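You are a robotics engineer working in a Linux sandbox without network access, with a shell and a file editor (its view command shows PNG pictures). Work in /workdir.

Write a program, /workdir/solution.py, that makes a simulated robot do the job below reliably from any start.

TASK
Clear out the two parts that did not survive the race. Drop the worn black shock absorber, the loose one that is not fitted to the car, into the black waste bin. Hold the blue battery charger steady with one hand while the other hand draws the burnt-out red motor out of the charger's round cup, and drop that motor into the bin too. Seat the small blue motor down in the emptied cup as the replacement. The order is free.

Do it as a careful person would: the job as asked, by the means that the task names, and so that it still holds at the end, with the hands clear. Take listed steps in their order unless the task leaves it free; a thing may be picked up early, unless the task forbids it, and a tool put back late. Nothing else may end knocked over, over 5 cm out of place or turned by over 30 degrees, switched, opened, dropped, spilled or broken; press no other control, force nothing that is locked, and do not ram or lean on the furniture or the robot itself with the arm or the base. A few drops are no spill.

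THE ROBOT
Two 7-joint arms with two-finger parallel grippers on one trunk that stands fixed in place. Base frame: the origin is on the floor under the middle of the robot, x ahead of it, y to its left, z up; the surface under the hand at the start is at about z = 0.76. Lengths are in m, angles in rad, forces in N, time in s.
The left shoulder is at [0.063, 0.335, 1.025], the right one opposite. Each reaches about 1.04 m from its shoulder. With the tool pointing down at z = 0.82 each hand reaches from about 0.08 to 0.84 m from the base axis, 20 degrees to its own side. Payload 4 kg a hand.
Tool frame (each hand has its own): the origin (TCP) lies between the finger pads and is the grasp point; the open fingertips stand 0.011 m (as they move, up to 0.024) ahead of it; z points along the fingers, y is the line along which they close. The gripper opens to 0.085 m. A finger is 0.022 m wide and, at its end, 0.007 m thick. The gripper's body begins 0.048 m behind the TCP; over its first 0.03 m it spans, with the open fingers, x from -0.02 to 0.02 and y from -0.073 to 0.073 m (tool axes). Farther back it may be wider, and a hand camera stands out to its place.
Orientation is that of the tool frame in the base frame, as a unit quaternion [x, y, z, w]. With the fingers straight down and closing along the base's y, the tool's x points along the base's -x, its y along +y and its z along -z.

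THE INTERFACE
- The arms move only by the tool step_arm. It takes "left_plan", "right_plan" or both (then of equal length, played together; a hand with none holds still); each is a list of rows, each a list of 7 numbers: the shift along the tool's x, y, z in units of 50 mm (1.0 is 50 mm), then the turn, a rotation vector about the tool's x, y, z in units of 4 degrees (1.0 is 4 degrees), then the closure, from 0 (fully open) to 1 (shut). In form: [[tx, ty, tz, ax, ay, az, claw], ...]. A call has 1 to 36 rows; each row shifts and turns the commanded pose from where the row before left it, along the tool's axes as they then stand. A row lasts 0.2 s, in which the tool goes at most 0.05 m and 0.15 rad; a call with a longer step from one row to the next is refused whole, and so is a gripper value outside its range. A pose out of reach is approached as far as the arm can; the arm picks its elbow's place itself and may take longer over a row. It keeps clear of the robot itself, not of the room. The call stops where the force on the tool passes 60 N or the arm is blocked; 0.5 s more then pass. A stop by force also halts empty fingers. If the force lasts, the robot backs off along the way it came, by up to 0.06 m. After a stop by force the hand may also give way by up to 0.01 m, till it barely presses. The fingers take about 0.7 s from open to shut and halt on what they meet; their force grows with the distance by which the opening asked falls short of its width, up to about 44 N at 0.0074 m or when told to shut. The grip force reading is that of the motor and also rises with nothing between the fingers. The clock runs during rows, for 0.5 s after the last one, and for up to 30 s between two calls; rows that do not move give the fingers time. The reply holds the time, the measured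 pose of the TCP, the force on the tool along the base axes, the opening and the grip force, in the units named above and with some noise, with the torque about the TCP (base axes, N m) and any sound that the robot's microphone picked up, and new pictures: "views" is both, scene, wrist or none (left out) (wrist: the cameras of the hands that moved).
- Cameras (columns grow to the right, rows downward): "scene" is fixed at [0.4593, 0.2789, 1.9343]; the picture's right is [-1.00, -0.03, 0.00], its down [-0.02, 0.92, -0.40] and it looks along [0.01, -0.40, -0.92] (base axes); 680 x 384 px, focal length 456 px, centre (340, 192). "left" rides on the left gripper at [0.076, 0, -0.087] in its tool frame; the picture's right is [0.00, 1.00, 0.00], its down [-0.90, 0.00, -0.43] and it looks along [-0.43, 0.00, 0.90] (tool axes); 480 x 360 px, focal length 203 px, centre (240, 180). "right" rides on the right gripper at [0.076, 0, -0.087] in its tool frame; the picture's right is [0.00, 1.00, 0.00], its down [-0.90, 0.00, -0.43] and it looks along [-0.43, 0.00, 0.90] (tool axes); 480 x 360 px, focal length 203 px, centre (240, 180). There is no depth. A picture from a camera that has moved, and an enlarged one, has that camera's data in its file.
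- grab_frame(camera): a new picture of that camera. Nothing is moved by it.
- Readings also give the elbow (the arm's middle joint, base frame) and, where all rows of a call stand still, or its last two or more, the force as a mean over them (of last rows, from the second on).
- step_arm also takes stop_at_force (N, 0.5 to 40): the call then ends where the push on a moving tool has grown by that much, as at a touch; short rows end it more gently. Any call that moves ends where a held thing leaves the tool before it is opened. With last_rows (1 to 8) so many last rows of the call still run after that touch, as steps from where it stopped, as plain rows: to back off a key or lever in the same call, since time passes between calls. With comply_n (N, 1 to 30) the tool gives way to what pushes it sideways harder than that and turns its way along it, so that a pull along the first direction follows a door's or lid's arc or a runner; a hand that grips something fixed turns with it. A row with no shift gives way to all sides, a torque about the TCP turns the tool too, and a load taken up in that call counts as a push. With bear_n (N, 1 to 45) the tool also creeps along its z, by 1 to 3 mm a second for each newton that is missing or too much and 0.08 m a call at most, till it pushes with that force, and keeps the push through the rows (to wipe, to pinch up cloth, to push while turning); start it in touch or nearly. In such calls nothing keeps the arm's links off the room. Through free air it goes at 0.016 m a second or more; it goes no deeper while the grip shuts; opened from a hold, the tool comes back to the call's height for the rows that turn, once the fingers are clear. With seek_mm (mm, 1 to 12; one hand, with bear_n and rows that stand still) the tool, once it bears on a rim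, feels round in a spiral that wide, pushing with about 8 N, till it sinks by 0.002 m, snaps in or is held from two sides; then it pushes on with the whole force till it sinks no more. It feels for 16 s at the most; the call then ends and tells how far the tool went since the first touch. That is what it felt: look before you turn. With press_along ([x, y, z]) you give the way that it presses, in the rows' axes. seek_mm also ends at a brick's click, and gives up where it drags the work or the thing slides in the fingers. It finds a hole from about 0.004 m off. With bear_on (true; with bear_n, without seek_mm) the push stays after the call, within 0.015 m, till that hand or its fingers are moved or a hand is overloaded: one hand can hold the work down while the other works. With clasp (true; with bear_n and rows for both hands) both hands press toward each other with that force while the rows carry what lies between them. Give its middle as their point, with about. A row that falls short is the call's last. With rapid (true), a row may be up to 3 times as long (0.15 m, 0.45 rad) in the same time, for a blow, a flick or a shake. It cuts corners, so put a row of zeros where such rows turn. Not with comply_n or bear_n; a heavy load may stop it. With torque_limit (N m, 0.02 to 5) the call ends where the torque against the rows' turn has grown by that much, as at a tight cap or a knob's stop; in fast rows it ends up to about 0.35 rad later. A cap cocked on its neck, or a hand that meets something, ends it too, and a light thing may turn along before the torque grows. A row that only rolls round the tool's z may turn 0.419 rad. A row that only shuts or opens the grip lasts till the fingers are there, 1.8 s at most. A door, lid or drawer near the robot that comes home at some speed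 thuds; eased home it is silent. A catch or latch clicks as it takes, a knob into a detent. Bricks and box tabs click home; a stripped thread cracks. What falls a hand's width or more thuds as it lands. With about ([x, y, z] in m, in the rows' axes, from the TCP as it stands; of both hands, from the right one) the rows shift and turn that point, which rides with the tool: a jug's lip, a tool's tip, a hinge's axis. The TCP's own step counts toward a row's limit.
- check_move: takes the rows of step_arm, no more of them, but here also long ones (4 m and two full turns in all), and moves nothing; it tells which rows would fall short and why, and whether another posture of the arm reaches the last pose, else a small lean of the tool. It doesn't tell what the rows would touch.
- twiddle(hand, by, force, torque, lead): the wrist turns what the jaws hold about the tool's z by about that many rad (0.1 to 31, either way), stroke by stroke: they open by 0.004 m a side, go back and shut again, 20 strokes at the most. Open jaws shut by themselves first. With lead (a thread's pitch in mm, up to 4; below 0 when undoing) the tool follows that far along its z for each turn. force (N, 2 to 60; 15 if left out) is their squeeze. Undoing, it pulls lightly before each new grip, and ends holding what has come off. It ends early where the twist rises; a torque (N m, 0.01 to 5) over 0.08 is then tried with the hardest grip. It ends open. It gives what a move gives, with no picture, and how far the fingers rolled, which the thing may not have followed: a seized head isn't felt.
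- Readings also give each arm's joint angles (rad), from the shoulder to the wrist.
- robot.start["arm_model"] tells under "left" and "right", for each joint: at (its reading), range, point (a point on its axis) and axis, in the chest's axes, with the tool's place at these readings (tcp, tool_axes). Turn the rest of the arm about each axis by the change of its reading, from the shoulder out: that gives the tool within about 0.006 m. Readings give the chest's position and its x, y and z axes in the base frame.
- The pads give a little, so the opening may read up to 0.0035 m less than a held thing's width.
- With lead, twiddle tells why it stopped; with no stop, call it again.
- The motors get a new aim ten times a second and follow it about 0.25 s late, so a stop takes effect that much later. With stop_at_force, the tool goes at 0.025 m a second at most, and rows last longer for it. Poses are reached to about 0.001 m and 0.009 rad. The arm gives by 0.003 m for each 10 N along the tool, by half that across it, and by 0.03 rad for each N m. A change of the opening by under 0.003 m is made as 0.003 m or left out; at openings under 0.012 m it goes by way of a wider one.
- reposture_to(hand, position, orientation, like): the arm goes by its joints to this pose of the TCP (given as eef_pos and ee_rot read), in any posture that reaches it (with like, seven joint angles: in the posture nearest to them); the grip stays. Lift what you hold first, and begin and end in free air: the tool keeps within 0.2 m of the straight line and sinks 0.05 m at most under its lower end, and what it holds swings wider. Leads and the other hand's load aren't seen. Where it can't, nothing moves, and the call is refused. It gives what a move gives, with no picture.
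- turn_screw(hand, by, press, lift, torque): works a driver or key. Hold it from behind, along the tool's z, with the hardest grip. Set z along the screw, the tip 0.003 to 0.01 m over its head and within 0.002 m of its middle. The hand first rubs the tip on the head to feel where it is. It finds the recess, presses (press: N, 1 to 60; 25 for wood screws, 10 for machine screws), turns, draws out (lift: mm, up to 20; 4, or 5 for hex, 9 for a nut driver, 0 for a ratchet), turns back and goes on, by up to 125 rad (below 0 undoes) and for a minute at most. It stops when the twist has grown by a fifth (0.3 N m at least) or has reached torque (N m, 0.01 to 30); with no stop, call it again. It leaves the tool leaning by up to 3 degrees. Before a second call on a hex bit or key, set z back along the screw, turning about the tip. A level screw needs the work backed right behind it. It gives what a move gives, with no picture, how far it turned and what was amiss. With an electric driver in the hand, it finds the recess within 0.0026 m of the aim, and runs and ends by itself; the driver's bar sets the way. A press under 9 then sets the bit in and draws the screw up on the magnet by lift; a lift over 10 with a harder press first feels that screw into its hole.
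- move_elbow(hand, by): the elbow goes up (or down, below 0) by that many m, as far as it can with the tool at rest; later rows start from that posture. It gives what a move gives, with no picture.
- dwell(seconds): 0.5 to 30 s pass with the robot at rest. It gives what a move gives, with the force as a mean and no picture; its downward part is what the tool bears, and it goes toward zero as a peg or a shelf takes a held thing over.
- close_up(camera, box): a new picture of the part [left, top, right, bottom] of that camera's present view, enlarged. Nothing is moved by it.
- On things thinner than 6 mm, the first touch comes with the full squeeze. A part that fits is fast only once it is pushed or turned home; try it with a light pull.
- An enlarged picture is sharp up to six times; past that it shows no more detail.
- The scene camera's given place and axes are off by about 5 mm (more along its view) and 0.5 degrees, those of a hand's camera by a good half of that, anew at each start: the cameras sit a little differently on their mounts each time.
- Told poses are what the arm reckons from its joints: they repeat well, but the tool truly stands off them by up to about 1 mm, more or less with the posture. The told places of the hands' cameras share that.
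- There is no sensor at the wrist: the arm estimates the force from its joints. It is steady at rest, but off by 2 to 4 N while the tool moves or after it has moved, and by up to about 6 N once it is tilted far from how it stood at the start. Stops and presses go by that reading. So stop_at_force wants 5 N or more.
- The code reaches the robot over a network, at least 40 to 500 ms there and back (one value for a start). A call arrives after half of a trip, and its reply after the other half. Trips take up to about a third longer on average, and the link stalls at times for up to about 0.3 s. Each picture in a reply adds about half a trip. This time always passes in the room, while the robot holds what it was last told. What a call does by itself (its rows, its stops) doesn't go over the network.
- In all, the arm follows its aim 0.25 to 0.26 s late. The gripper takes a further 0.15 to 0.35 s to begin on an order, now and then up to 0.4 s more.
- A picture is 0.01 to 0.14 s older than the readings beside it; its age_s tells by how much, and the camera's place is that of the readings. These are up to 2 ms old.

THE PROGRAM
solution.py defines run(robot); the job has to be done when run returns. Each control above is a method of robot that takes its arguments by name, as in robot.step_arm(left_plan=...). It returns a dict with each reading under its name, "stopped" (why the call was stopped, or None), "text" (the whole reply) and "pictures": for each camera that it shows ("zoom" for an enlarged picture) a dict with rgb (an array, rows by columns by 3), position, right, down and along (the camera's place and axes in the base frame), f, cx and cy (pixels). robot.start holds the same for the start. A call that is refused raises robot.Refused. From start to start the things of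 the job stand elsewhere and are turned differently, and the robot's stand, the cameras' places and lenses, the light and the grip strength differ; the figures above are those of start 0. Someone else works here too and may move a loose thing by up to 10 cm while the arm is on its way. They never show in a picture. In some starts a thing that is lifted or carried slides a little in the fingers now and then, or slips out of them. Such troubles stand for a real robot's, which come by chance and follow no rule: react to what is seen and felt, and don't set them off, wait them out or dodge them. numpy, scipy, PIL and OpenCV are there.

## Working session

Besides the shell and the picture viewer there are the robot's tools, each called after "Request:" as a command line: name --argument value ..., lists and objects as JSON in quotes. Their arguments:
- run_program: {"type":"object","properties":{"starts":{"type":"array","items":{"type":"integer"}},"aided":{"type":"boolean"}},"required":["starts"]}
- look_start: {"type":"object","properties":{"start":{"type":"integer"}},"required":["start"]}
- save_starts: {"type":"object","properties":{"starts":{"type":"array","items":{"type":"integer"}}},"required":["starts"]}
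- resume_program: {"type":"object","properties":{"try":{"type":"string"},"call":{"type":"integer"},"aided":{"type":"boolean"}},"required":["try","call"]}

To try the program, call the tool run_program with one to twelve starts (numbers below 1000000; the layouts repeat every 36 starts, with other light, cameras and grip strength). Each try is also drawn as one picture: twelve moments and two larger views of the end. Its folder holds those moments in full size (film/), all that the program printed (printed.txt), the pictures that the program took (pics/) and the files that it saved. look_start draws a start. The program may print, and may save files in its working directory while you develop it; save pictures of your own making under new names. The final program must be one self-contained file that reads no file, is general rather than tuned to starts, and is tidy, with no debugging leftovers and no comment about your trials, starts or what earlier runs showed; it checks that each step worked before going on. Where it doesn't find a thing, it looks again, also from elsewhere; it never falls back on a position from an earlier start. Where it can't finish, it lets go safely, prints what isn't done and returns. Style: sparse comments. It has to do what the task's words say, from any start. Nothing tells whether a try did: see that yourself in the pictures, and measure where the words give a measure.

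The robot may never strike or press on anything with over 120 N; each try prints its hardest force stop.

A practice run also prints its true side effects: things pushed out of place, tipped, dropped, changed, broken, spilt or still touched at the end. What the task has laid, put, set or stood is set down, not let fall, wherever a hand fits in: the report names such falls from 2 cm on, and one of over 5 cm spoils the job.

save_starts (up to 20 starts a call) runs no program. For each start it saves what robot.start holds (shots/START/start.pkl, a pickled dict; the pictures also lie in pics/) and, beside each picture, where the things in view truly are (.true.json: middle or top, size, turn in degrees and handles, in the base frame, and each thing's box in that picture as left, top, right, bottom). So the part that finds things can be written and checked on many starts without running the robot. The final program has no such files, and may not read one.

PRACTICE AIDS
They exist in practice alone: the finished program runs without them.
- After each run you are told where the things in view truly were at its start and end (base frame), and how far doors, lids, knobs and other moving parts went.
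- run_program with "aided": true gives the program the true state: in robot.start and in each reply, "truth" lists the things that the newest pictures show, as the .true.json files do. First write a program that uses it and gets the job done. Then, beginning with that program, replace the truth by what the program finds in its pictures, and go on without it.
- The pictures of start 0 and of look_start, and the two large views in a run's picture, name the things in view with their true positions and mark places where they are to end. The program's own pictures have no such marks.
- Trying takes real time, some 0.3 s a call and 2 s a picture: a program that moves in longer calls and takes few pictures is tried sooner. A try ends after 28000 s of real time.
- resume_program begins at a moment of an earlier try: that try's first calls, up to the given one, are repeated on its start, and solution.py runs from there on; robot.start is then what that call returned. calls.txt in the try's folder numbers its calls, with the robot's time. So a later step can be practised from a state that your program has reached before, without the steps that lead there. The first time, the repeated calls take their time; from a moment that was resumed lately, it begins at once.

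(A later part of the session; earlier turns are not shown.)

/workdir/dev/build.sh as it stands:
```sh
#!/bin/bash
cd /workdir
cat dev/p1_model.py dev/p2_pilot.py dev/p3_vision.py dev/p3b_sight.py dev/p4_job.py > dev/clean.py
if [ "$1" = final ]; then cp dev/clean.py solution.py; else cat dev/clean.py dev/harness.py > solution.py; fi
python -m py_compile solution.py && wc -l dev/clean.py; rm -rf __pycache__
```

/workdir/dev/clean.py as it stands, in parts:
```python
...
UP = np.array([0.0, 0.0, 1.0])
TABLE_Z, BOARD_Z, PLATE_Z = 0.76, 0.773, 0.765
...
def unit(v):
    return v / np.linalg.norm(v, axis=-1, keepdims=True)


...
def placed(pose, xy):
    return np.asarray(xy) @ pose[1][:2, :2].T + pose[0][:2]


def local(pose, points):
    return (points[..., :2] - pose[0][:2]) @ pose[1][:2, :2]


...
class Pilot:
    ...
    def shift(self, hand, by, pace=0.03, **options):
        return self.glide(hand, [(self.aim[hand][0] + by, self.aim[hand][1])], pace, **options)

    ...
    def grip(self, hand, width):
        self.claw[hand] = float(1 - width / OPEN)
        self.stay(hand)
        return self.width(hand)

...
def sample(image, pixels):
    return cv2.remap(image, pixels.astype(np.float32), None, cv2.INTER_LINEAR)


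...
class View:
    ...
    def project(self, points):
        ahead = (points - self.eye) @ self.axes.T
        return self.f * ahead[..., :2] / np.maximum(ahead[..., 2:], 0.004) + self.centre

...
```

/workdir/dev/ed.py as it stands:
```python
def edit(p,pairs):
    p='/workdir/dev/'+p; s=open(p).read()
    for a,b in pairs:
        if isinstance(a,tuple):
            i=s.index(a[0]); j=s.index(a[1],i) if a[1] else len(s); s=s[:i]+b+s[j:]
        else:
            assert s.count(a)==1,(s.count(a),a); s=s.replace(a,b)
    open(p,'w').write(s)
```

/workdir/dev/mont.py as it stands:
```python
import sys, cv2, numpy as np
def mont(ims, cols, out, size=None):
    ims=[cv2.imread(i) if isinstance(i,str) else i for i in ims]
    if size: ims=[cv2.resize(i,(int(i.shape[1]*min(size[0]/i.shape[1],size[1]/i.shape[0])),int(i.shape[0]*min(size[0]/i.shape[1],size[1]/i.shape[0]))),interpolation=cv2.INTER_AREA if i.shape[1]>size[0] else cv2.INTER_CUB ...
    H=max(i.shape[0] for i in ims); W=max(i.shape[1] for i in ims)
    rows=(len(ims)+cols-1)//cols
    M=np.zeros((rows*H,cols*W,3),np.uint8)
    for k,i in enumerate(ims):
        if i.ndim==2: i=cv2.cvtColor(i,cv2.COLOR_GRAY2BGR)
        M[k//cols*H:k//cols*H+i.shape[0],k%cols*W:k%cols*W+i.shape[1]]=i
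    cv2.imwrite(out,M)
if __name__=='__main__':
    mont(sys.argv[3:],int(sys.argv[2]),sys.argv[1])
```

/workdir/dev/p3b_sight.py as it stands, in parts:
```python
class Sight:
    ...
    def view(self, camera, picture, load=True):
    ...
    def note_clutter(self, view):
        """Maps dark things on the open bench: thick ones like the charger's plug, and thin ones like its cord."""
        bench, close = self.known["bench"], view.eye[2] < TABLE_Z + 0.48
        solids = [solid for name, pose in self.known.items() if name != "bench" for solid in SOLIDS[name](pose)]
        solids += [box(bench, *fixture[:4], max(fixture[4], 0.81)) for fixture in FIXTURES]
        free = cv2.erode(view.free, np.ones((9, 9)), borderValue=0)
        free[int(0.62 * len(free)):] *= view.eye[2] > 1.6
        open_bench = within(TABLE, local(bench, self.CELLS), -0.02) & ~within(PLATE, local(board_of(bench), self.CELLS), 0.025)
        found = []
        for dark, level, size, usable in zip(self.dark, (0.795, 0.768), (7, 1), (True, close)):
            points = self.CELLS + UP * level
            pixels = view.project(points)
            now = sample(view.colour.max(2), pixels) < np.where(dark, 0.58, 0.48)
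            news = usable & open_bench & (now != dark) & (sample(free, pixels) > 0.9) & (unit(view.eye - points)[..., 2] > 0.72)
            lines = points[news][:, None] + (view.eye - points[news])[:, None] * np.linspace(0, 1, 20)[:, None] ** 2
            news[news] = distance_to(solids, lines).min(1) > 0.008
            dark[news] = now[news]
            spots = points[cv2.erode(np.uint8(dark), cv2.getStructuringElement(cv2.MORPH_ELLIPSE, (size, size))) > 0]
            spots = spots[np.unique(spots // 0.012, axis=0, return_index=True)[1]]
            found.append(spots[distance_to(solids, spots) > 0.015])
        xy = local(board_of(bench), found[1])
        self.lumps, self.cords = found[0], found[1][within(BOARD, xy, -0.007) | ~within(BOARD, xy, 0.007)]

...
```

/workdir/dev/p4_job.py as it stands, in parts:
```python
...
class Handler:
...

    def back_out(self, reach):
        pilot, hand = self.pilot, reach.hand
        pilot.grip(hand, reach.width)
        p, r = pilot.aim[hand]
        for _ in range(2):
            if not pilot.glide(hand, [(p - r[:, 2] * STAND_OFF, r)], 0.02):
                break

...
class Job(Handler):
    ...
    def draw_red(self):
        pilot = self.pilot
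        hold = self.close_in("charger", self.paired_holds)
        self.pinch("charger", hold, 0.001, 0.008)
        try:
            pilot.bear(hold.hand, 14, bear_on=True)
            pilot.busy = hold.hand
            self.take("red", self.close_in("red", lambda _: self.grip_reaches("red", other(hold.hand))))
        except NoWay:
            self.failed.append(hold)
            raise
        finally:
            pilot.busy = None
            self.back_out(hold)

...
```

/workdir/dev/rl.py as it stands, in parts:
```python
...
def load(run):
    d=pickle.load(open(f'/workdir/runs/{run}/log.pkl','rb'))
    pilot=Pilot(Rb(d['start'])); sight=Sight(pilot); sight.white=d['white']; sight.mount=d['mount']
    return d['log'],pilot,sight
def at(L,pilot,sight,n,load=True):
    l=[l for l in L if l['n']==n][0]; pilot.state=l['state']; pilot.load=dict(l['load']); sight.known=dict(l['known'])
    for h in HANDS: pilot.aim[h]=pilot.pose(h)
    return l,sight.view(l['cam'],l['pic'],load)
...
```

View /workdir/v/rl.png

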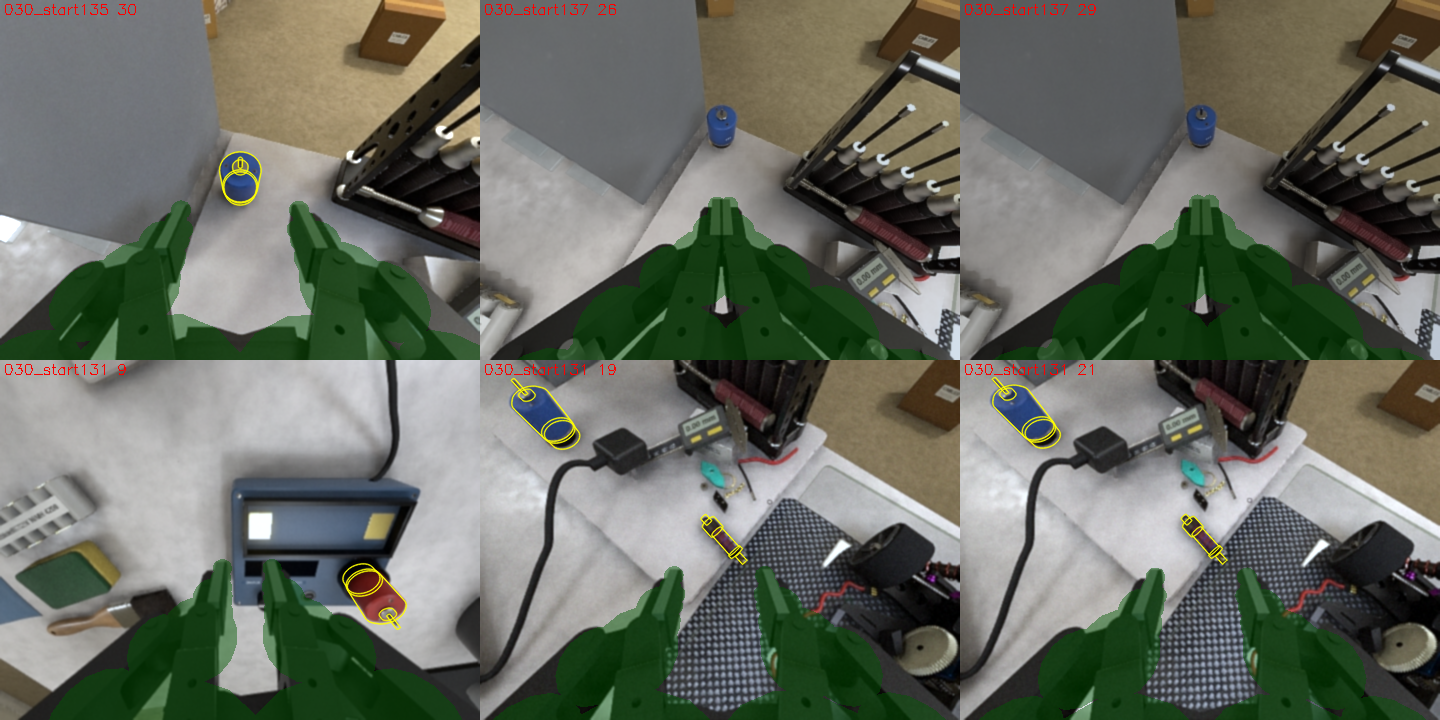

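```bash
cd /workdir; python - <<'E'
import pickle, numpy as np, glob
L=pickle.load(open('/workdir/runs/030_start131/log.pkl','rb'))['log']
last={}
for e in L:
    for t in e['truth'] or []:
        if 'centre' in t and any(k in t['name'] for k in ('spacer','caliper','plug','connector')):
            s=(t['name'],tuple(t['centre']),t.get('yaw'),t.get('tilt'),tuple(t.get('size',())))
            if s not in last: print(e['n'],e['state']['t'],s); last[s]=1
import json
seen={}
for f in glob.glob('shots/*/pics/*.true.json')+glob.glob('shots/*/*.true.json'):
    d=json.load(open(f)); d=d if isinstance(d,list) else d.get('things',d.get('truth',[]))
    for t in d:
        if 'spacer' in t['name']: seen.setdefault(t['name'],[]).append((f.split('/')[1],t.get('centre'),t.get('size')))
for k,v in seen.items(): print(k,v[:4])
E
python - <<'E'
import pickle, numpy as np, cv2
L=pickle.load(open('/workdir/runs/030_start131/log.pkl','rb'))['log']
out=[]
for e in L:
    if e['zoom']: continue
    p=e['pic']; pos=np.array(p['position']); R=np.array([p['right'],p['down'],p['along']])
    xs,ys=np.meshgrid(np.linspace(0.02,-0.16,300)+0.0, np.linspace(1.0,0.82,300))
    P=np.stack([ys,xs,0*xs+0.775],-1)
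    c=(P-pos)@R.T
    u=(p['cx']+p['f']*c[...,0]/c[...,2]).astype(np.float32); v=(p['cy']+p['f']*c[...,1]/c[...,2]).astype(np.float32)
    im=cv2.remap(np.ascontiguousarray(p['rgb']),u,v,cv2.INTER_CUBIC)
    if (im.max(2)>0).mean()<0.5 or c[150,150,2]<0: continue
    cv2.putText(im,f"{e['n']} {e['cam']} {e['state']['t']:.0f}",(2,12),0,0.45,(255,0,0),1)
    out.append(im)
while len(out)%5: out.append(0*out[0])
cv2.imwrite('/workdir/v/a.png',np.vstack([np.hstack(out[i:i+5]) for i in range(0,len(out),5)])[...,::-1])
E
```

```text
4 12.6 ('charger plug', (0.88, 0.004, 0.794), -87.0, 12, (0.036, 0.04, 0.043))
4 12.6 ('digital caliper', (0.931, -0.036, 0.797), -93.0, 25, (0.1, 0.126, 0.013))
4 12.6 ('wheel hex spacer', (0.918, -0.071, 0.776), -90.0, 0, (0.009, 0.008, 0.005))
4 12.6 ('wire connector', (0.916, -0.096, 0.776), -90.0, 0, (0.025, 0.014, 0.006))
22 95.0 ('servo plug', (0.942, -0.262, 0.766), -90.0, 0, (0.016, 0.013, 0.003))
23 101.7 ('wire connector', (0.914, -0.096, 0.776), -90.0, 0, (0.025, 0.014, 0.006))
29 151.7 ('charger plug', (0.879, 0.005, 0.794), -86.0, 13, (0.036, 0.04, 0.043))
29 151.7 ('wire connector', (0.877, -0.095, 0.776), -77.0, 0, (0.025, 0.014, 0.006))
29 151.7 ('digital caliper', (0.883, -0.064, 0.78), -145.0, 0, (0.1, 0.126, 0.013))
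```

View /workdir/v/a.png

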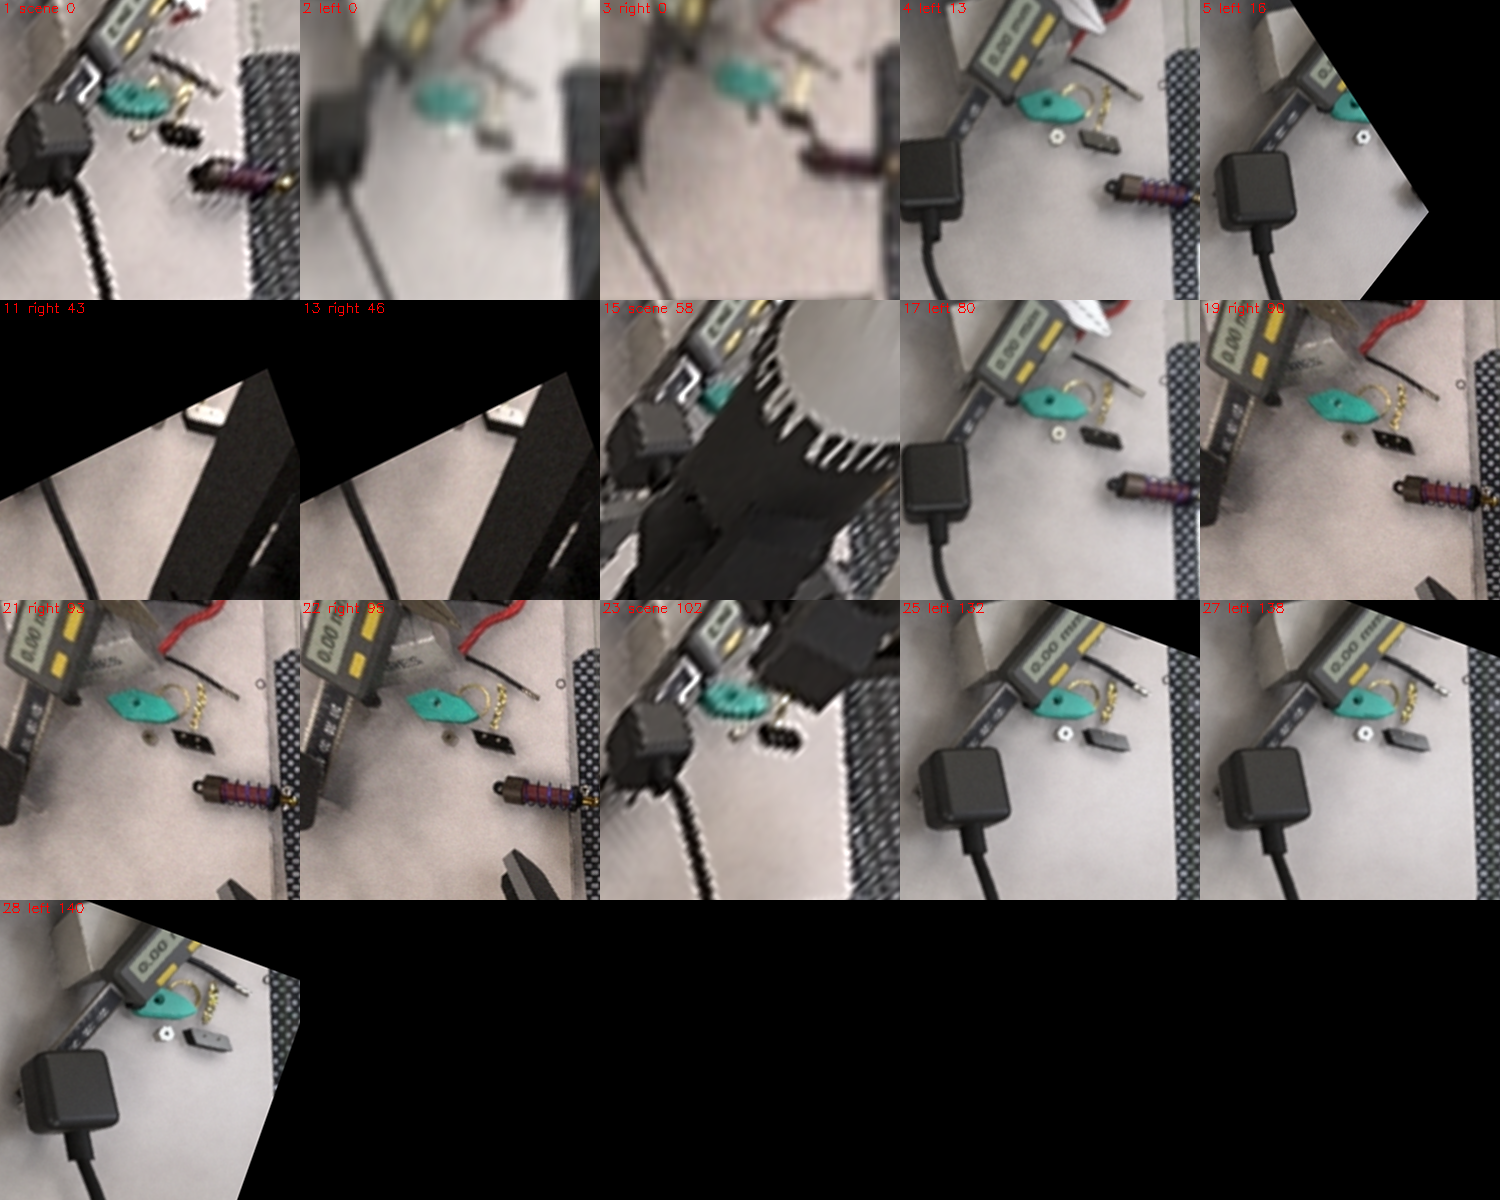

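```bash
cd /workdir; python - <<'E'
import pickle, numpy as np, glob
for run in sorted(glob.glob('runs/0[23]*')):
    try: L=pickle.load(open(run+'/log.pkl','rb'))['log']
    except Exception: continue
    rows=[]; plug=None
    for e in L:
        for t in e['truth'] or []:
            if t['name']=='charger plug' and plug is None: plug=np.array(t['centre'])
            if 'centre' in t and t['name']=='digital caliper': rows.append((e['state']['t'],np.array(t['centre']),t['yaw'],t['tilt']))
    if not rows: continue
    b=L[-1]['known']['bench']
    loc=lambda p:((p-b[0])[:2]@b[1][:2,:2]*1000).round().astype(int).tolist()
    out=[];last=None
    for t,c,y,ti in rows:
        k=(tuple(c),y,ti)
        if k!=last: out.append(f"{t:.0f}s:{loc(c)}{y:.0f}/{ti}")
        last=k
    print(run[5:], 'plug',loc(plug) if plug is not None else None, ' '.join(out), f'..{rows[-1][0]:.0f}s')
E
```

```text
020_start1 plug [-168, 185] 15s:[-4, -59]-90/0 ..165s
020_start10 plug [-58, -24] 14s:[-5, -67]-90/21 37s:[-6, -67]-91/21 89s:[-6, -67]-91/21 ..124s
020_start2 plug [-426, -161] 12s:[-4, -65]-90/0 ..129s
020_start23 plug [-60, -24] 14s:[-9, -64]-93/25 182s:[-62, -91]-157/0 ..199s
020_start28 plug [-419, -44] 14s:[-8, -61]-90/0 ..188s
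020_start31 plug [-64, -39] 12s:[-10, -63]-90/24 ..132s
020_start33 plug [-395, -43] 14s:[-8, -65]-90/0 ..199s
020_start5 plug [-367, -76] 13s:[-8, -71]-90/0 ..182s
020_start7 plug [-308, -142] 13s:[-6, -65]-90/0 ..152s
020_start9 plug [-333, -189] 13s:[-6, -69]-90/0 ..174s
021_start15 plug [-60, -15] 13s:[-62, -83]-159/0 ..183s
021_start5 plug [-362, -68] 14s:[-3, -63]-90/0 ..175s
021_start9 plug [-332, -185] 14s:[-5, -65]-90/0 ..164s
022_start31 plug [-65, -38] 72s:[-11, -61]-90/24 ..167s
023_start31 plug [-62, -38] 68s:[-8, -62]-90/24 123s:[-8, -61]-91/24 145s:[-8, -61]-92/24 167s:[-8, -61]-93/24 236s:[-41, -66]-131/9 333s:[-25, -64]-129/9 ..333s
024_start15 plug [-57, -21] 12s:[-59, -89]-159/0 57s:[-52, -91]-157/0 184s:[-53, -83]-159/0 206s:[-47, -71]-159/0 ..214s
026_start31 plug [-62, -40] 69s:[-8, -64]-90/24 ..186s
027_start15 plug [-57, -21] 12s:[-59, -89]-159/0 59s:[-59, -88]-159/0 ..268s
028_start1 plug None 15s:[-6, -64]-90/0 ..39s
028_start2 plug [-426, -160] 12s:[-4, -64]-90/0 ..32s
028_start7 plug [-310, -137] 13s:[-8, -60]-90/0 ..39s
029_start111 plug [-57, -26] 13s:[-5, -64]-91/25 ..168s
029_start112 plug [-59, -29] 13s:[-8, -64]-89/24 135s:[-8, -64]-90/24 ..135s
029_start114 plug [-67, -33] 12s:[-10, -63]-91/25 ..151s
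029_start116 plug [-61, -28] 10s:[-8, -63]91/24 ..185s
029_start119 plug [-58, -24] 15s:[-6, -62]-90/24 46s:[-6, -62]-90/24 ..147s
029_start120 plug [-62, -26] 12s:[-7, -63]-90/24 ..130s
029_start121 plug [-60, -21] 11s:[-8, -63]-92/25 ..137s
029_start122 plug [-332, -33] 14s:[-7, -65]-90/0 ..185s
029_start123 plug [-60, -18] 13s:[-62, -86]-159/0 ..208s
029_start124 plug [-54, -27] 13s:[1, -64]-90/24 45s:[1, -64]-90/24 ..151s
029_start125 plug [-63, -25] 10s:[-8, -62]90/24 109s:[-8, -62]90/24 ..157s
029_start126 plug [-374, -32] 13s:[-6, -63]-90/0 ..171s
030_start127 plug [-489, -46] 14s:[-7, -63]-90/0 ..178s
030_start128 plug [-408, -124] 13s:[-3, -63]-90/0 ..183s
030_start129 plug [-60, -26] 13s:[-8, -65]-92/25 ..140s
030_start130 plug [-419, -67] 12s:[-9, -64]-90/0 ..128s
030_start131 plug [-60, -22] 13s:[-9, -62]-93/25 152s:[-57, -90]-145/0 ..152s
030_start132 plug [-445, -84] 13s:[-9, -63]-90/0 ..161s
030_start133 plug [-60, -27] 12s:[-7, -62]-89/24 ..154s
030_start134 plug [-540, 3] 13s:[-6, -65]-90/0 ..242s
030_start135 plug [-69, -38] 13s:[-5, -63]-90/24 113s:[-6, -63]-90/24 ..171s
030_start136 plug [-416, -48] 13s:[-5, -65]-90/0 ..166s
030_start137 plug [-322, -128] 13s:[-4, -64]-90/0 ..170s
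030_start138 plug [-497, -74] 15s:[-7, -65]-90/0 ..168s
```

```bash
cd /workdir; cat > solution.py <<'E'
def run(robot):
    for k in range(14):
        robot.dwell(seconds=30)
        r = robot.grab_frame(camera="scene")
        print(r["t"], [(t["centre"], t["yaw"], t["tilt"]) for t in r["truth"] if t["name"] in ("digital caliper", "wire connector")])
        import cv2
        cv2.imwrite(f"w{k:02d}.png", r["pictures"]["scene"]["rgb"][..., ::-1])
E
```

```text
(no output)
```

Request:
run_program --starts '[131]' --aided true

```text
start 131: the program crashed; ended at 31 s after 2 calls; force stops 0; side effects: none; picture: runs/031_start131/film.png
truly, at the start (base frame, m): shock absorber middle [0.884, -0.128, 0.781], turned -90.0 degrees; waste bin middle [0.369, -0.281, 0.895], turned 20.0 degrees; battery charger middle [0.6, 0.036, 0.79], turned -107.0 degrees; electric motor middle [0.563, -0.01, 0.829], turned -107.0 degrees; electric motor middle [0.857, 0.106, 0.8], turned 171.0 degrees; charger motor cup top [0.563, -0.01, 0.802], turned -107.0 degrees
truly, at the end (base frame, m): shock absorber middle [0.884, -0.128, 0.781], turned -90.0 degrees; waste bin middle [0.369, -0.281, 0.895], turned 20.0 degrees; battery charger middle [0.6, 0.036, 0.79], turned -107.0 degrees; electric motor middle [0.563, -0.01, 0.829], turned -107.0 degrees; electric motor middle [0.857, 0.106, 0.8], turned 171.0 degrees; charger motor cup top [0.563, -0.01, 0.802], turned -107.0 degrees
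Traceback (most recent call last):
  File "solution.py", line 5, in run
    print(r["t"], [(t["centre"], t["yaw"], t["tilt"]) for t in r["truth"] if t["name"] in ("digital caliper", "wire connector")])
          ~^^^^^
KeyError: 't'
```

```bash
cd /workdir; cat > solution.py <<'E'
import cv2, numpy as np
def run(robot):
    ims = []
    for k in range(14):
        robot.dwell(seconds=30)
        p = robot.grab_frame(camera="scene")["pictures"]["scene"]
        xs, ys = np.meshgrid(np.linspace(0.06, -0.16, 200), np.linspace(1.02, 0.80, 200))
        c = (np.stack([ys, xs, 0 * xs + 0.78], -1) - p["position"]) @ np.array([p["right"], p["down"], p["along"]]).T
        ims.append(cv2.remap(np.ascontiguousarray(p["rgb"]), *[(m + p["f"] * c[..., i] / c[..., 2]).astype(np.float32) for i, m in enumerate((p["cx"], p["cy"]))], cv2.INTER_CUBIC))
    cv2.imwrite("wait.png", np.vstack([np.hstack(ims[:7]), np.hstack(ims[7:])])[..., ::-1])
E
```

```text
(no output)
```

Request:
run_program --starts '[131]' --aided true

```text
start 131: the program ran to its end; ended at 433 s after 28 calls; force stops 0; side effects: none; picture: runs/032_start131/film.png
truly, at the start (base frame, m): shock absorber middle [0.884, -0.128, 0.781], turned -90.0 degrees; waste bin middle [0.369, -0.281, 0.895], turned 20.0 degrees; battery charger middle [0.6, 0.036, 0.79], turned -107.0 degrees; electric motor middle [0.563, -0.01, 0.829], turned -107.0 degrees; electric motor middle [0.857, 0.106, 0.8], turned 171.0 degrees; charger motor cup top [0.563, -0.01, 0.802], turned -107.0 degrees
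truly, at the end (base frame, m): shock absorber middle [0.884, -0.128, 0.781], turned -90.0 degrees; waste bin middle [0.369, -0.281, 0.895], turned 20.0 degrees; battery charger middle [0.6, 0.036, 0.79], turned -107.0 degrees; electric motor middle [0.563, -0.01, 0.829], turned -107.0 degrees; electric motor middle [0.857, 0.106, 0.8], turned 171.0 degrees; charger motor cup top [0.563, -0.01, 0.802], turned -107.0 degrees
```

View /workdir/runs/032_start131/wait.png

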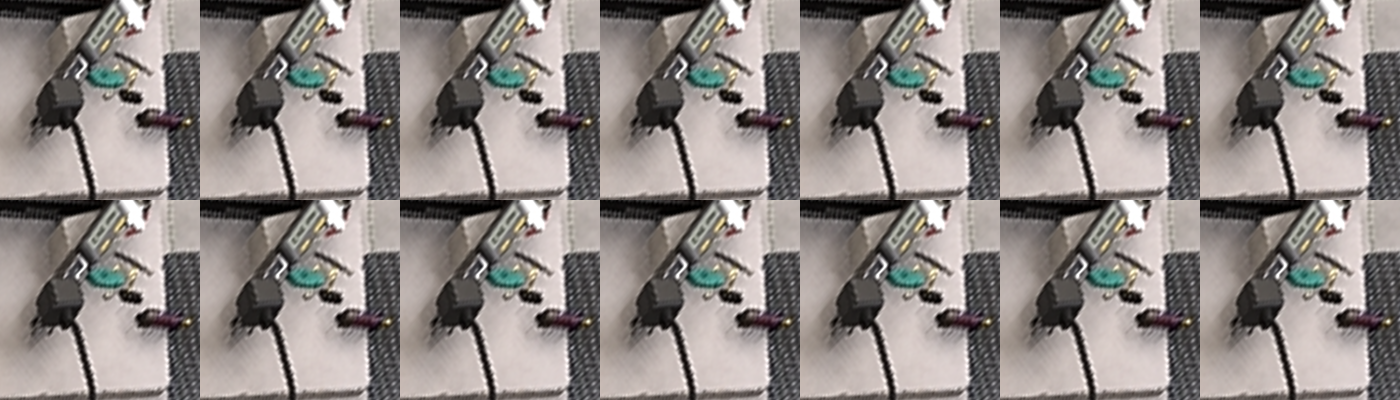

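```bash
cd /workdir; python - <<'E'
import pickle, numpy as np, glob
for run in sorted(glob.glob('runs/029*')+glob.glob('runs/030*')):
    L=pickle.load(open(run+'/log.pkl','rb'))['log']
    out=[];last={}
    for e in L:
        for t in e['truth'] or []:
            nm=t['name']
            if 'centre' not in t: continue
            if nm=='electric motor' and abs(t['centre'][2]-0.8)<0.002: nm='blue'
            if nm in('blue','wire connector','wheel hex spacer','charger plug','battery charger'):
                k=np.array([*t['centre'][:2]])*1000
                if nm in last and np.abs(k-last[nm]).max()>1.1: out.append(f"{nm[:12]}@{e['state']['t']:.0f}:{(k-last[nm]).round().astype(int).tolist()}")
                last[nm]=k
    print(run[-3:],' '.join(out))
E
awk '$2>137 && $2<153' runs/030_start131/calls.txt | tr '\n' ';'; grep -n "23" /dev/null; grep -E "pinch|carry|= blue|= shock" runs/020_start23/dbg.txt | cut -c1-120
```

```text
111 blue@148:[53, -2]
112 
114 
116 
119 
120 
121 
122 blue@160:[2, -3]
123 
124 blue@128:[-95, -7]
125 
126 
127 
128 
129 
130 
131 wire connect@102:[-2, 0] wire connect@152:[-37, 1]
132 blue@144:[80, -21]
133 
134 blue@159:[0, -2] blue@225:[-39, -66]
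135 charger plug@42:[-2, 0]
136 
137 battery char@61:[0, -7]
138 
74 137.9 s step_arm;75 138.1 s grab_frame;76 140.3 s step_arm;77 140.5 s grab_frame;78 142.9 s step_arm;79 145.0 s step_arm;80 147.1 s step_arm;81 151.7 s step_arm;82 151.9 s grab_frame;83 152.1 s close_up;84 152.6 s close_up; = blue pic6 [0.858 0.105 0.800] ax[0.00 0.00 1.00] err[0.9 -0.5 0.0] true yaw171 tilt0
  = shock pic8 [0.885 -0.128 0.781] ax[-0.15 -0.99 0.00] err[0.8 0.0 0.0] true yaw-90 tilt0
   = shock pic10 [0.883 -0.127 0.781] ax[-0.15 -0.99 0.00] err[-1.0 0.5 0.0] true yaw-90 tilt0
  pinch r [0.873 -0.133 0.800] az41 t45 w46 m-1.8 t=35
  carry  t=45
  pinch l [0.658 0.094 0.827] az163 t5v w22 m6.2 t=76
  pinch r [0.560 -0.012 0.849] az40 t20 w60 m1.6 t=96
  carry  t=109
   = blue pic26 [0.858 0.106 0.800] ax[0.00 0.00 1.00] err[1.1 -0.2 0.0] true yaw171 tilt0
  pinch l [0.854 0.106 0.822] az-10 t25 w60 m2.5 t=146
   = blue pic30 [0.932 0.097 0.800] ax[0.00 0.00 1.00] err[1.5 -0.4 0.0] true yaw174 tilt0
   = blue pic32 [0.933 0.097 0.800] ax[0.00 0.00 1.00] err[1.7 -0.2 0.0] true yaw174 tilt0
  pinch l [0.927 0.099 0.821] az-20 t35 w60 m1.9 t=167
  carry  t=177
 = blue pic37 [0.567 -0.007 0.835] ax[-0.05 0.01 1.00] err[7.2 2.6 -54.3] true yaw-171 tilt0
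 = blue pic40 [0.565 -0.011 0.827] ax[0.00 0.00 1.00] err[1.9 -0.4 -2.0] true yaw-172 tilt0
```

```bash
cd /workdir; sed -n 1,24p runs/030_start137/dbg.txt | cut -c1-170; python - <<'E'
import pickle, numpy as np, glob
L=pickle.load(open('/workdir/runs/030_start137/log.pkl','rb'))['log']
for e in L[:18]:
    s=e['state']
    print(e['n'],e['cam'],s['t'],[(t['centre'],t['yaw'],t['tilt']) for t in e['truth'] or [] if t['name']=='battery charger'],s['left_force'],s['right_force'],s['left_eef_pos'],s['right_eef_pos'])
E
```

```text
orient  t=0
 lumps 2 [0.556 0.348 0.795] [0.564 0.348 0.795] cords 0
 lumps 4 [0.552 0.344 0.795] [0.564 0.348 0.795] cords 0
 -> bench [0.888 0.480 0.760] 0 [0.280 0.125 0.760] yaw0 err[-12.0 2.0] true yaw23 tilt0 [0.627 0.470 0.800] yaw160 err[2.0 0.0] true yaw159 tilt0
search blue t=0
 look_down_on [0.838 0.430 0.793] t=0
  -> left
 NOT SEEN blue pic4
 lumps 5 [0.552 0.340 0.795] [0.884 0.428 0.795] cords 28
 look_down_on [0.888 0.580 0.793] t=13
  -> left
 = blue pic6 [0.986 0.622 0.800] ax[0.00 0.00 1.00] err[-1.2 -0.7 0.0] true yaw-31 tilt0
 = shock pic6 [0.490 0.508 0.768] ax[-0.90 -0.44 0.00] err[-343.9 185.5 -13.0] true yaw-90 tilt0
= red pic6 [0.583 0.509 0.829] ax[0.00 0.00 1.00] err[1.8 -0.5 0.0] true yaw159 tilt0
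discard red t=15
 draw_red  t=15
  close_in charger t=15
   come_to r [0.677 0.394 0.825] az70 t55 w22 m4.4 t=15
   = charger pic8 [0.625 0.473 0.800] yaw159 err[-0.1 3.2] true yaw159 tilt0
   forget shock pic8
   = shock pic8 [0.833 0.325 0.781] ax[-0.09 -1.00 0.00] err[-1.1 2.7 0.0] true yaw-90 tilt0
   come_to r [0.674 0.396 0.825] az69 t55 w22 m4.6 t=28
  pinch r [0.674 0.396 0.825] az69 t55 w22 m4.6 t=31
   -> width 0.0038
1 scene 0.0 [([0.625, 0.47, 0.79], 159.0, 0)] [0.0, 0.0, 0.0] [0.0, 0.0, 0.0] [0.3111, 0.3383, 1.2211] [0.3734, 0.0462, 1.2215]
2 left 0.0 [([0.625, 0.47, 0.79], 159.0, 0)] [0.0, 0.0, 0.0] [0.0, 0.0, 0.0] [0.3111, 0.3383, 1.2211] [0.3734, 0.0462, 1.2215]
3 right 0.0 [([0.625, 0.47, 0.79], 159.0, 0)] [0.0, 0.0, 0.0] [0.0, 0.0, 0.0] [0.3111, 0.3383, 1.2211] [0.3734, 0.0462, 1.2215]
4 left 13.3 [([0.625, 0.47, 0.79], 159.0, 0)] [0.7, 0.0, 0.9] [-0.9, 0.7, -1.0] [0.7925, 0.3849, 0.9598] [0.3734, 0.0461, 1.2215]
5 left 15.3 [([0.625, 0.47, 0.79], 159.0, 0)] [-0.6, 0.1, -1.4] [-1.2, 0.2, -1.0] [0.8339, 0.4859, 0.9354] [0.3734, 0.0462, 1.2215]
6 left 15.3 [([0.625, 0.47, 0.79], 159.0, 0)] [-0.6, 0.1, -1.4] [-1.2, 0.2, -1.0] [0.8339, 0.4859, 0.9354] [0.3734, 0.0462, 1.2215]
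7 right 27.7 [([0.625, 0.47, 0.79], 159.0, 0)] [1.0, -0.2, 0.0] [-0.3, -1.9, 2.1] [0.8339, 0.4856, 0.9352] [0.6563, 0.3356, 0.8679]
8 right 27.7 [([0.625, 0.47, 0.79], 159.0, 0)] [1.0, -0.2, 0.0] [-0.3, -1.9, 2.1] [0.8339, 0.4856, 0.9352] [0.6563, 0.3356, 0.8679]
9 right 31.2 [([0.625, 0.47, 0.79], 159.0, 0)] [1.0, -0.1, 0.1] [1.1, -3.4, 0.0] [0.834, 0.4855, 0.9354] [0.6532, 0.3388, 0.8671]
10 right 33.3 [([0.625, 0.47, 0.79], 159.0, 0)] [1.0, -0.2, 0.0] [-0.7, -3.8, 0.6] [0.8339, 0.4857, 0.9354] [0.6634, 0.3653, 0.848]
11 left 46.3 [([0.625, 0.47, 0.79], 160.0, 0)] [-0.6, -0.2, -0.5] [-4.8, -9.8, 13.4] [0.5909, 0.4855, 0.922] [0.6744, 0.3964, 0.8246]
12 left 46.3 [([0.625, 0.47, 0.79], 160.0, 0)] [-0.6, -0.2, -0.5] [-4.8, -9.8, 13.4] [0.5909, 0.4855, 0.922] [0.6744, 0.3964, 0.8246]
13 left 49.1 [([0.625, 0.47, 0.79], 160.0, 0)] [1.2, -0.4, -0.6] [-5.4, -10.2, 13.8] [0.5953, 0.4831, 0.9199] [0.6744, 0.3965, 0.8246]
14 left 51.2 [([0.625, 0.47, 0.79], 160.0, 0)] [0.0, -0.5, 0.6] [-4.7, -9.6, 13.3] [0.5887, 0.4939, 0.8863] [0.6745, 0.3965, 0.8246]
15 scene 60.8 [([0.625, 0.463, 0.79], 156.0, 0)] [0.7, -1.4, -1.6] [3.0, -3.2, 0.4] [0.5831, 0.5067, 0.9082] [0.6525, 0.338, 0.8547]
16 left 68.8 [([0.625, 0.463, 0.79], 156.0, 0)] [-1.3, -0.3, -1.7] [0.6, -1.0, 0.5] [0.2798, 0.1251, 1.0991] [0.6527, 0.3382, 0.8546]
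17 left 96.1 [([0.625, 0.463, 0.79], 156.0, 0)] [-0.5, -0.5, 1.1] [0.8, -1.0, 1.4] [0.8138, 0.2941, 0.8697] [0.5909, -0.1421, 1.2001]
18 left 96.1 [([0.625, 0.463, 0.79], 156.0, 0)] [-0.5, -0.5, 1.1] [0.8, -1.0, 1.4] [0.8138, 0.2941, 0.8697] [0.5909, -0.1421, 1.2001]
```

```bash
cd /workdir/dev; cat q10.py | head -40; cat > /tmp/e1.py <<'E'
from ed import edit
edit('p4_job.py',[("""    def back_out(self, reach):
        pilot, hand = self.pilot, reach.hand
        pilot.grip(hand, reach.width)
        p, r = pilot.aim[hand]
""","""    def back_out(self, reach, rise=0.0):
        pilot, hand = self.pilot, reach.hand
        pilot.grip(hand, reach.width)
        if rise:
            pilot.shift(hand, UP * rise)
        p, r = pilot.aim[hand]
"""),("self.back_out(hold)","self.back_out(hold, 0.008)")])
edit('p3b_sight.py',[("""            lines = points[news][:, None] + (view.eye - points[news])[:, None] * np.linspace(0, 1, 20)[:, None] ** 2
""","""            feet = view.eye + (points[news] - view.eye) * (view.eye[2] - TABLE_Z) / (view.eye[2] - level)
            lines = feet[:, None] + (view.eye - feet)[:, None] * np.linspace(0, 1, 20)[:, None] ** 2
""")])
E
PYTHONPATH=. python /tmp/e1.py; ./build.sh
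```

```text
import sys,re,glob,time; A=sys.argv[1:]; sys.argv=sys.argv[:1]
exec(open('/workdir/dev/rl.py').read().split("if __name__")[0])
for run in sorted(glob.glob('/workdir/runs/01[678]*')):
    run=run.split('/')[-1]; L,pilot,sight=load(run); P=None; out=[]; rim=[]; T=None; t0=time.time(); k=0
    for l in L:
        for t in l['truth'] or []:
            if t['name']=='charger plug' and 'centre' in t and P is None: P=np.array(t['centre'])
    for l in L:
        for t in l['truth'] or []:
            if t['name']=='waste bin' and 'centre' in t: T=np.array(t['centre'])
        if l['zoom']: continue
        if l['held'][1] in('shock','red'):
            _,v=at(L,pilot,sight,l['n']); r=v.rim_near(T+[0.03,-0.04,0]); rim.append(l['cam'][0]+('-' if r is None else f"{np.linalg.norm((r-T)[:2])*1000:.0f}"))
            continue
        if l['held'][1] or k>7: continue
        _,v=at(L,pilot,sight,l['n']); sight.known=dict(l['known'] if l['n']>3 else L[3]['known']); sight.note_clutter(v); k+=1
        d=np.linalg.norm((sight.lumps-P)[:,:2],axis=1) if P is not None else np.ones(len(sight.lumps))
        out.append(f"{(d<0.05).sum()}+{(d>=0.05).sum()}")
    far=sight.lumps[d>=0.05]
    print(run[-2:],' '.join(out),'cords',len(sight.cords),'far',np.round(local(sight.known['bench'],far)[:3],2).tolist(),'plug',P is not None and np.round(local(sight.known['bench'],P),2),'|',' '.join(rim),f'{time.time()-t0:.1f}s')
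1839 dev/clean.py
```

```bash
cd /workdir; cat > dev/q17.py <<'E'
import sys,re,glob,time; A=sys.argv[1:]; sys.argv=sys.argv[:1]
exec(open('/workdir/dev/rl.py').read().split("if __name__")[0])
for run in sorted(sum((glob.glob('/workdir/runs/'+a) for a in A),[])):
    run=run.split('/')[-1]; L,pilot,sight=load(run); P=None; out=[]; far=[]
    for l in L:
        for t in l['truth'] or []:
            if t['name']=='charger plug' and 'centre' in t and P is None: P=np.array(t['centre'])
    for i,l in enumerate(L):
        nxt=L[i+1] if i+1<len(L) else l
        if l['zoom'] or l['held'][1] or not (l['n']<=3 or (l['cam']!='scene' and (nxt['zoom'] or 'blue' not in l['known']))): continue
        _,v=at(L,pilot,sight,l['n']); after=L[min(i+2,len(L)-1)]['known'] if nxt['zoom'] else l['known']
        sight.known=dict(after if l['n']>3 else L[3]['known']); sight.note_clutter(v)
        d=np.linalg.norm((sight.lumps-P)[:,:2],axis=1) if P is not None else np.ones(len(sight.lumps))
        out.append(f"{(d<0.05).sum()}+{(d>=0.05).sum()}"); far+=np.round(local(sight.known['bench'],sight.lumps[d>=0.05])*50).astype(int).tolist()
    print(run[-3:],' '.join(out),'far',[(2*a,2*b) for a,b in sorted(set(map(tuple,far)))])
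E
python dev/q17.py '029*' '030*'
```

```text
111 0+0 0+0 0+0 5+0 7+0 5+0 11+0 11+0 11+0 11+0 11+0 10+0 10+0 far []
112 0+0 0+0 0+0 4+0 4+0 5+1 5+5 6+5 6+4 far [(0, -4), (0, -2)]
114 5+0 5+0 5+0 6+0 7+3 7+0 7+0 2+0 3+0 0+0 far [(-2, -4), (0, -4)]
116 5+0 8+0 7+0 5+0 5+0 5+0 5+0 5+0 11+0 11+0 11+0 far []
119 0+0 0+0 0+0 4+0 6+0 6+0 6+0 6+0 6+0 9+0 9+0 far []
120 0+0 0+0 0+0 4+0 9+0 9+0 8+0 8+0 8+0 far []
121 0+0 0+0 0+0 4+0 4+0 4+0 4+0 4+0 4+0 4+0 far []
122 0+0 5+0 5+0 5+0 5+0 5+0 5+0 6+0 5+0 5+0 5+0 5+0 5+0 5+0 5+0 5+0 far []
123 6+0 6+0 6+0 5+0 5+0 5+0 5+0 5+0 5+0 5+0 5+0 5+0 far []
124 0+0 0+0 0+0 3+0 8+0 6+0 6+0 6+0 9+0 11+0 far []
125 2+0 6+0 6+0 6+0 8+0 6+0 7+0 7+0 7+0 6+0 6+0 far []
126 4+0 5+0 3+0 3+0 4+0 6+0 6+0 5+0 5+0 5+0 far []
127 6+0 6+0 7+0 7+0 5+0 6+0 6+0 6+0 6+0 far []
128 4+0 5+0 5+0 5+0 3+0 7+0 7+0 7+0 7+0 7+0 far []
129 0+0 0+0 0+0 6+0 5+0 5+0 7+0 7+0 6+0 6+0 6+0 far []
130 4+2 4+2 6+2 6+0 9+0 9+0 9+1 9+0 9+0 5+2 far [(0, -4), (6, 10), (6, 12)]
131 0+0 0+0 0+0 2+0 10+0 10+0 10+0 8+0 9+0 8+0 8+0 far []
132 4+0 3+0 3+0 3+0 3+0 7+0 7+0 7+0 7+0 7+0 7+0 7+0 far []
133 0+0 0+0 0+0 3+0 3+0 3+0 4+0 7+0 7+0 7+0 7+0 far []
134 4+0 7+0 9+0 9+0 9+0 11+0 11+0 11+0 11+0 11+0 11+0 11+0 11+0 11+0 far []
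135 5+0 5+0 5+0 5+0 5+0 8+1 6+0 1+0 1+0 4+0 4+0 4+1 4+1 far [(-2, -4), (4, 14)]
136 5+0 6+0 5+0 5+0 3+0 6+0 6+0 6+0 6+0 far []
137 2+0 4+0 4+0 4+0 4+0 4+0 4+0 4+0 4+4 4+1 4+1 4+1 far [(6, 16), (8, 14), (8, 16)]
138 9+0 9+0 8+0 8+0 6+0 7+0 7+0 7+0 7+0 7+0 far []
```

```bash
cd /workdir; cat > dev/q18.py <<'E'
import sys,re,glob,time; A=sys.argv[1:]; sys.argv=sys.argv[:1]
exec(open('/workdir/dev/rl.py').read().split("if __name__")[0])
off=np.array([(x,y,0) for x in(-.008,0,.008) for y in(-.008,0,.008)])
for run in sorted(sum((glob.glob('/workdir/runs/'+a) for a in A),[])):
    run=run.split('/')[-1]; L,pilot,sight=load(run); P=None; out=[]; sh=[]
    for l in L:
        for t in l['truth'] or []:
            if t['name']=='charger plug' and 'centre' in t and P is None: P=np.array(t['centre'])
    b=L[-1]['known']['bench']; S=np.c_[placed(b,[(x,0.165) for x in (0.0,0.03,0.06,0.09)]),[0.78]*4]
    for i,l in enumerate(L):
        if l['zoom'] or l['held'][1]: continue
        _,v=at(L,pilot,sight,l['n'])
        px=v.project(P+UP*0.01+off)
        if sample(v.free,px).min()>0.9 and unit(v.eye-P)[2]>0.72 and any(t['name']=='charger plug' for t in l['truth'] or []) or (l['n']<=3 and sample(v.free,px).min()>0.9): out.append(np.median(sample(v.colour.max(2),px)))
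        px=v.project(S)
        if sample(v.free,px).min()>0.9 and unit(v.eye-S[0])[2]>0.72: sh.append(np.sort(sample(v.colour.max(2),px))[1])
    print(run[-3:],'plug',np.round(np.percentile(out,[0,50,80,100]),2) if out else None,'shadow',np.round(np.percentile(sh,[0,20,50]),2) if sh else None)
E
python dev/q18.py '029*' '030*'
```

```text
Traceback (most recent call last):
  File "/workdir/dev/q18.py", line 14, in <module>
    if sample(v.free,px).min()>0.9 and unit(v.eye-P)[2]>0.72 and any(t['name']=='charger plug' for t in l['truth'] or []) or (l['n']<=3 and sample(v.free,px).min()>0.9): out.append(np.median(sample(v.colour.max(2),px)))
       ~~~~~~^^^^^^^^^^^
  File "<string>", line 599, in sample
cv2.error: OpenCV(4.12.0) /io/opencv/modules/imgproc/src/imgwarp.cpp:1821: error: (-215:Assertion failed) ((map1.type() == CV_32FC2 || map1.type() == CV_16SC2) && map2.empty()) || (map1.type() == CV_32FC1 && map2.type() == CV_32FC1) in function 'remap'
```

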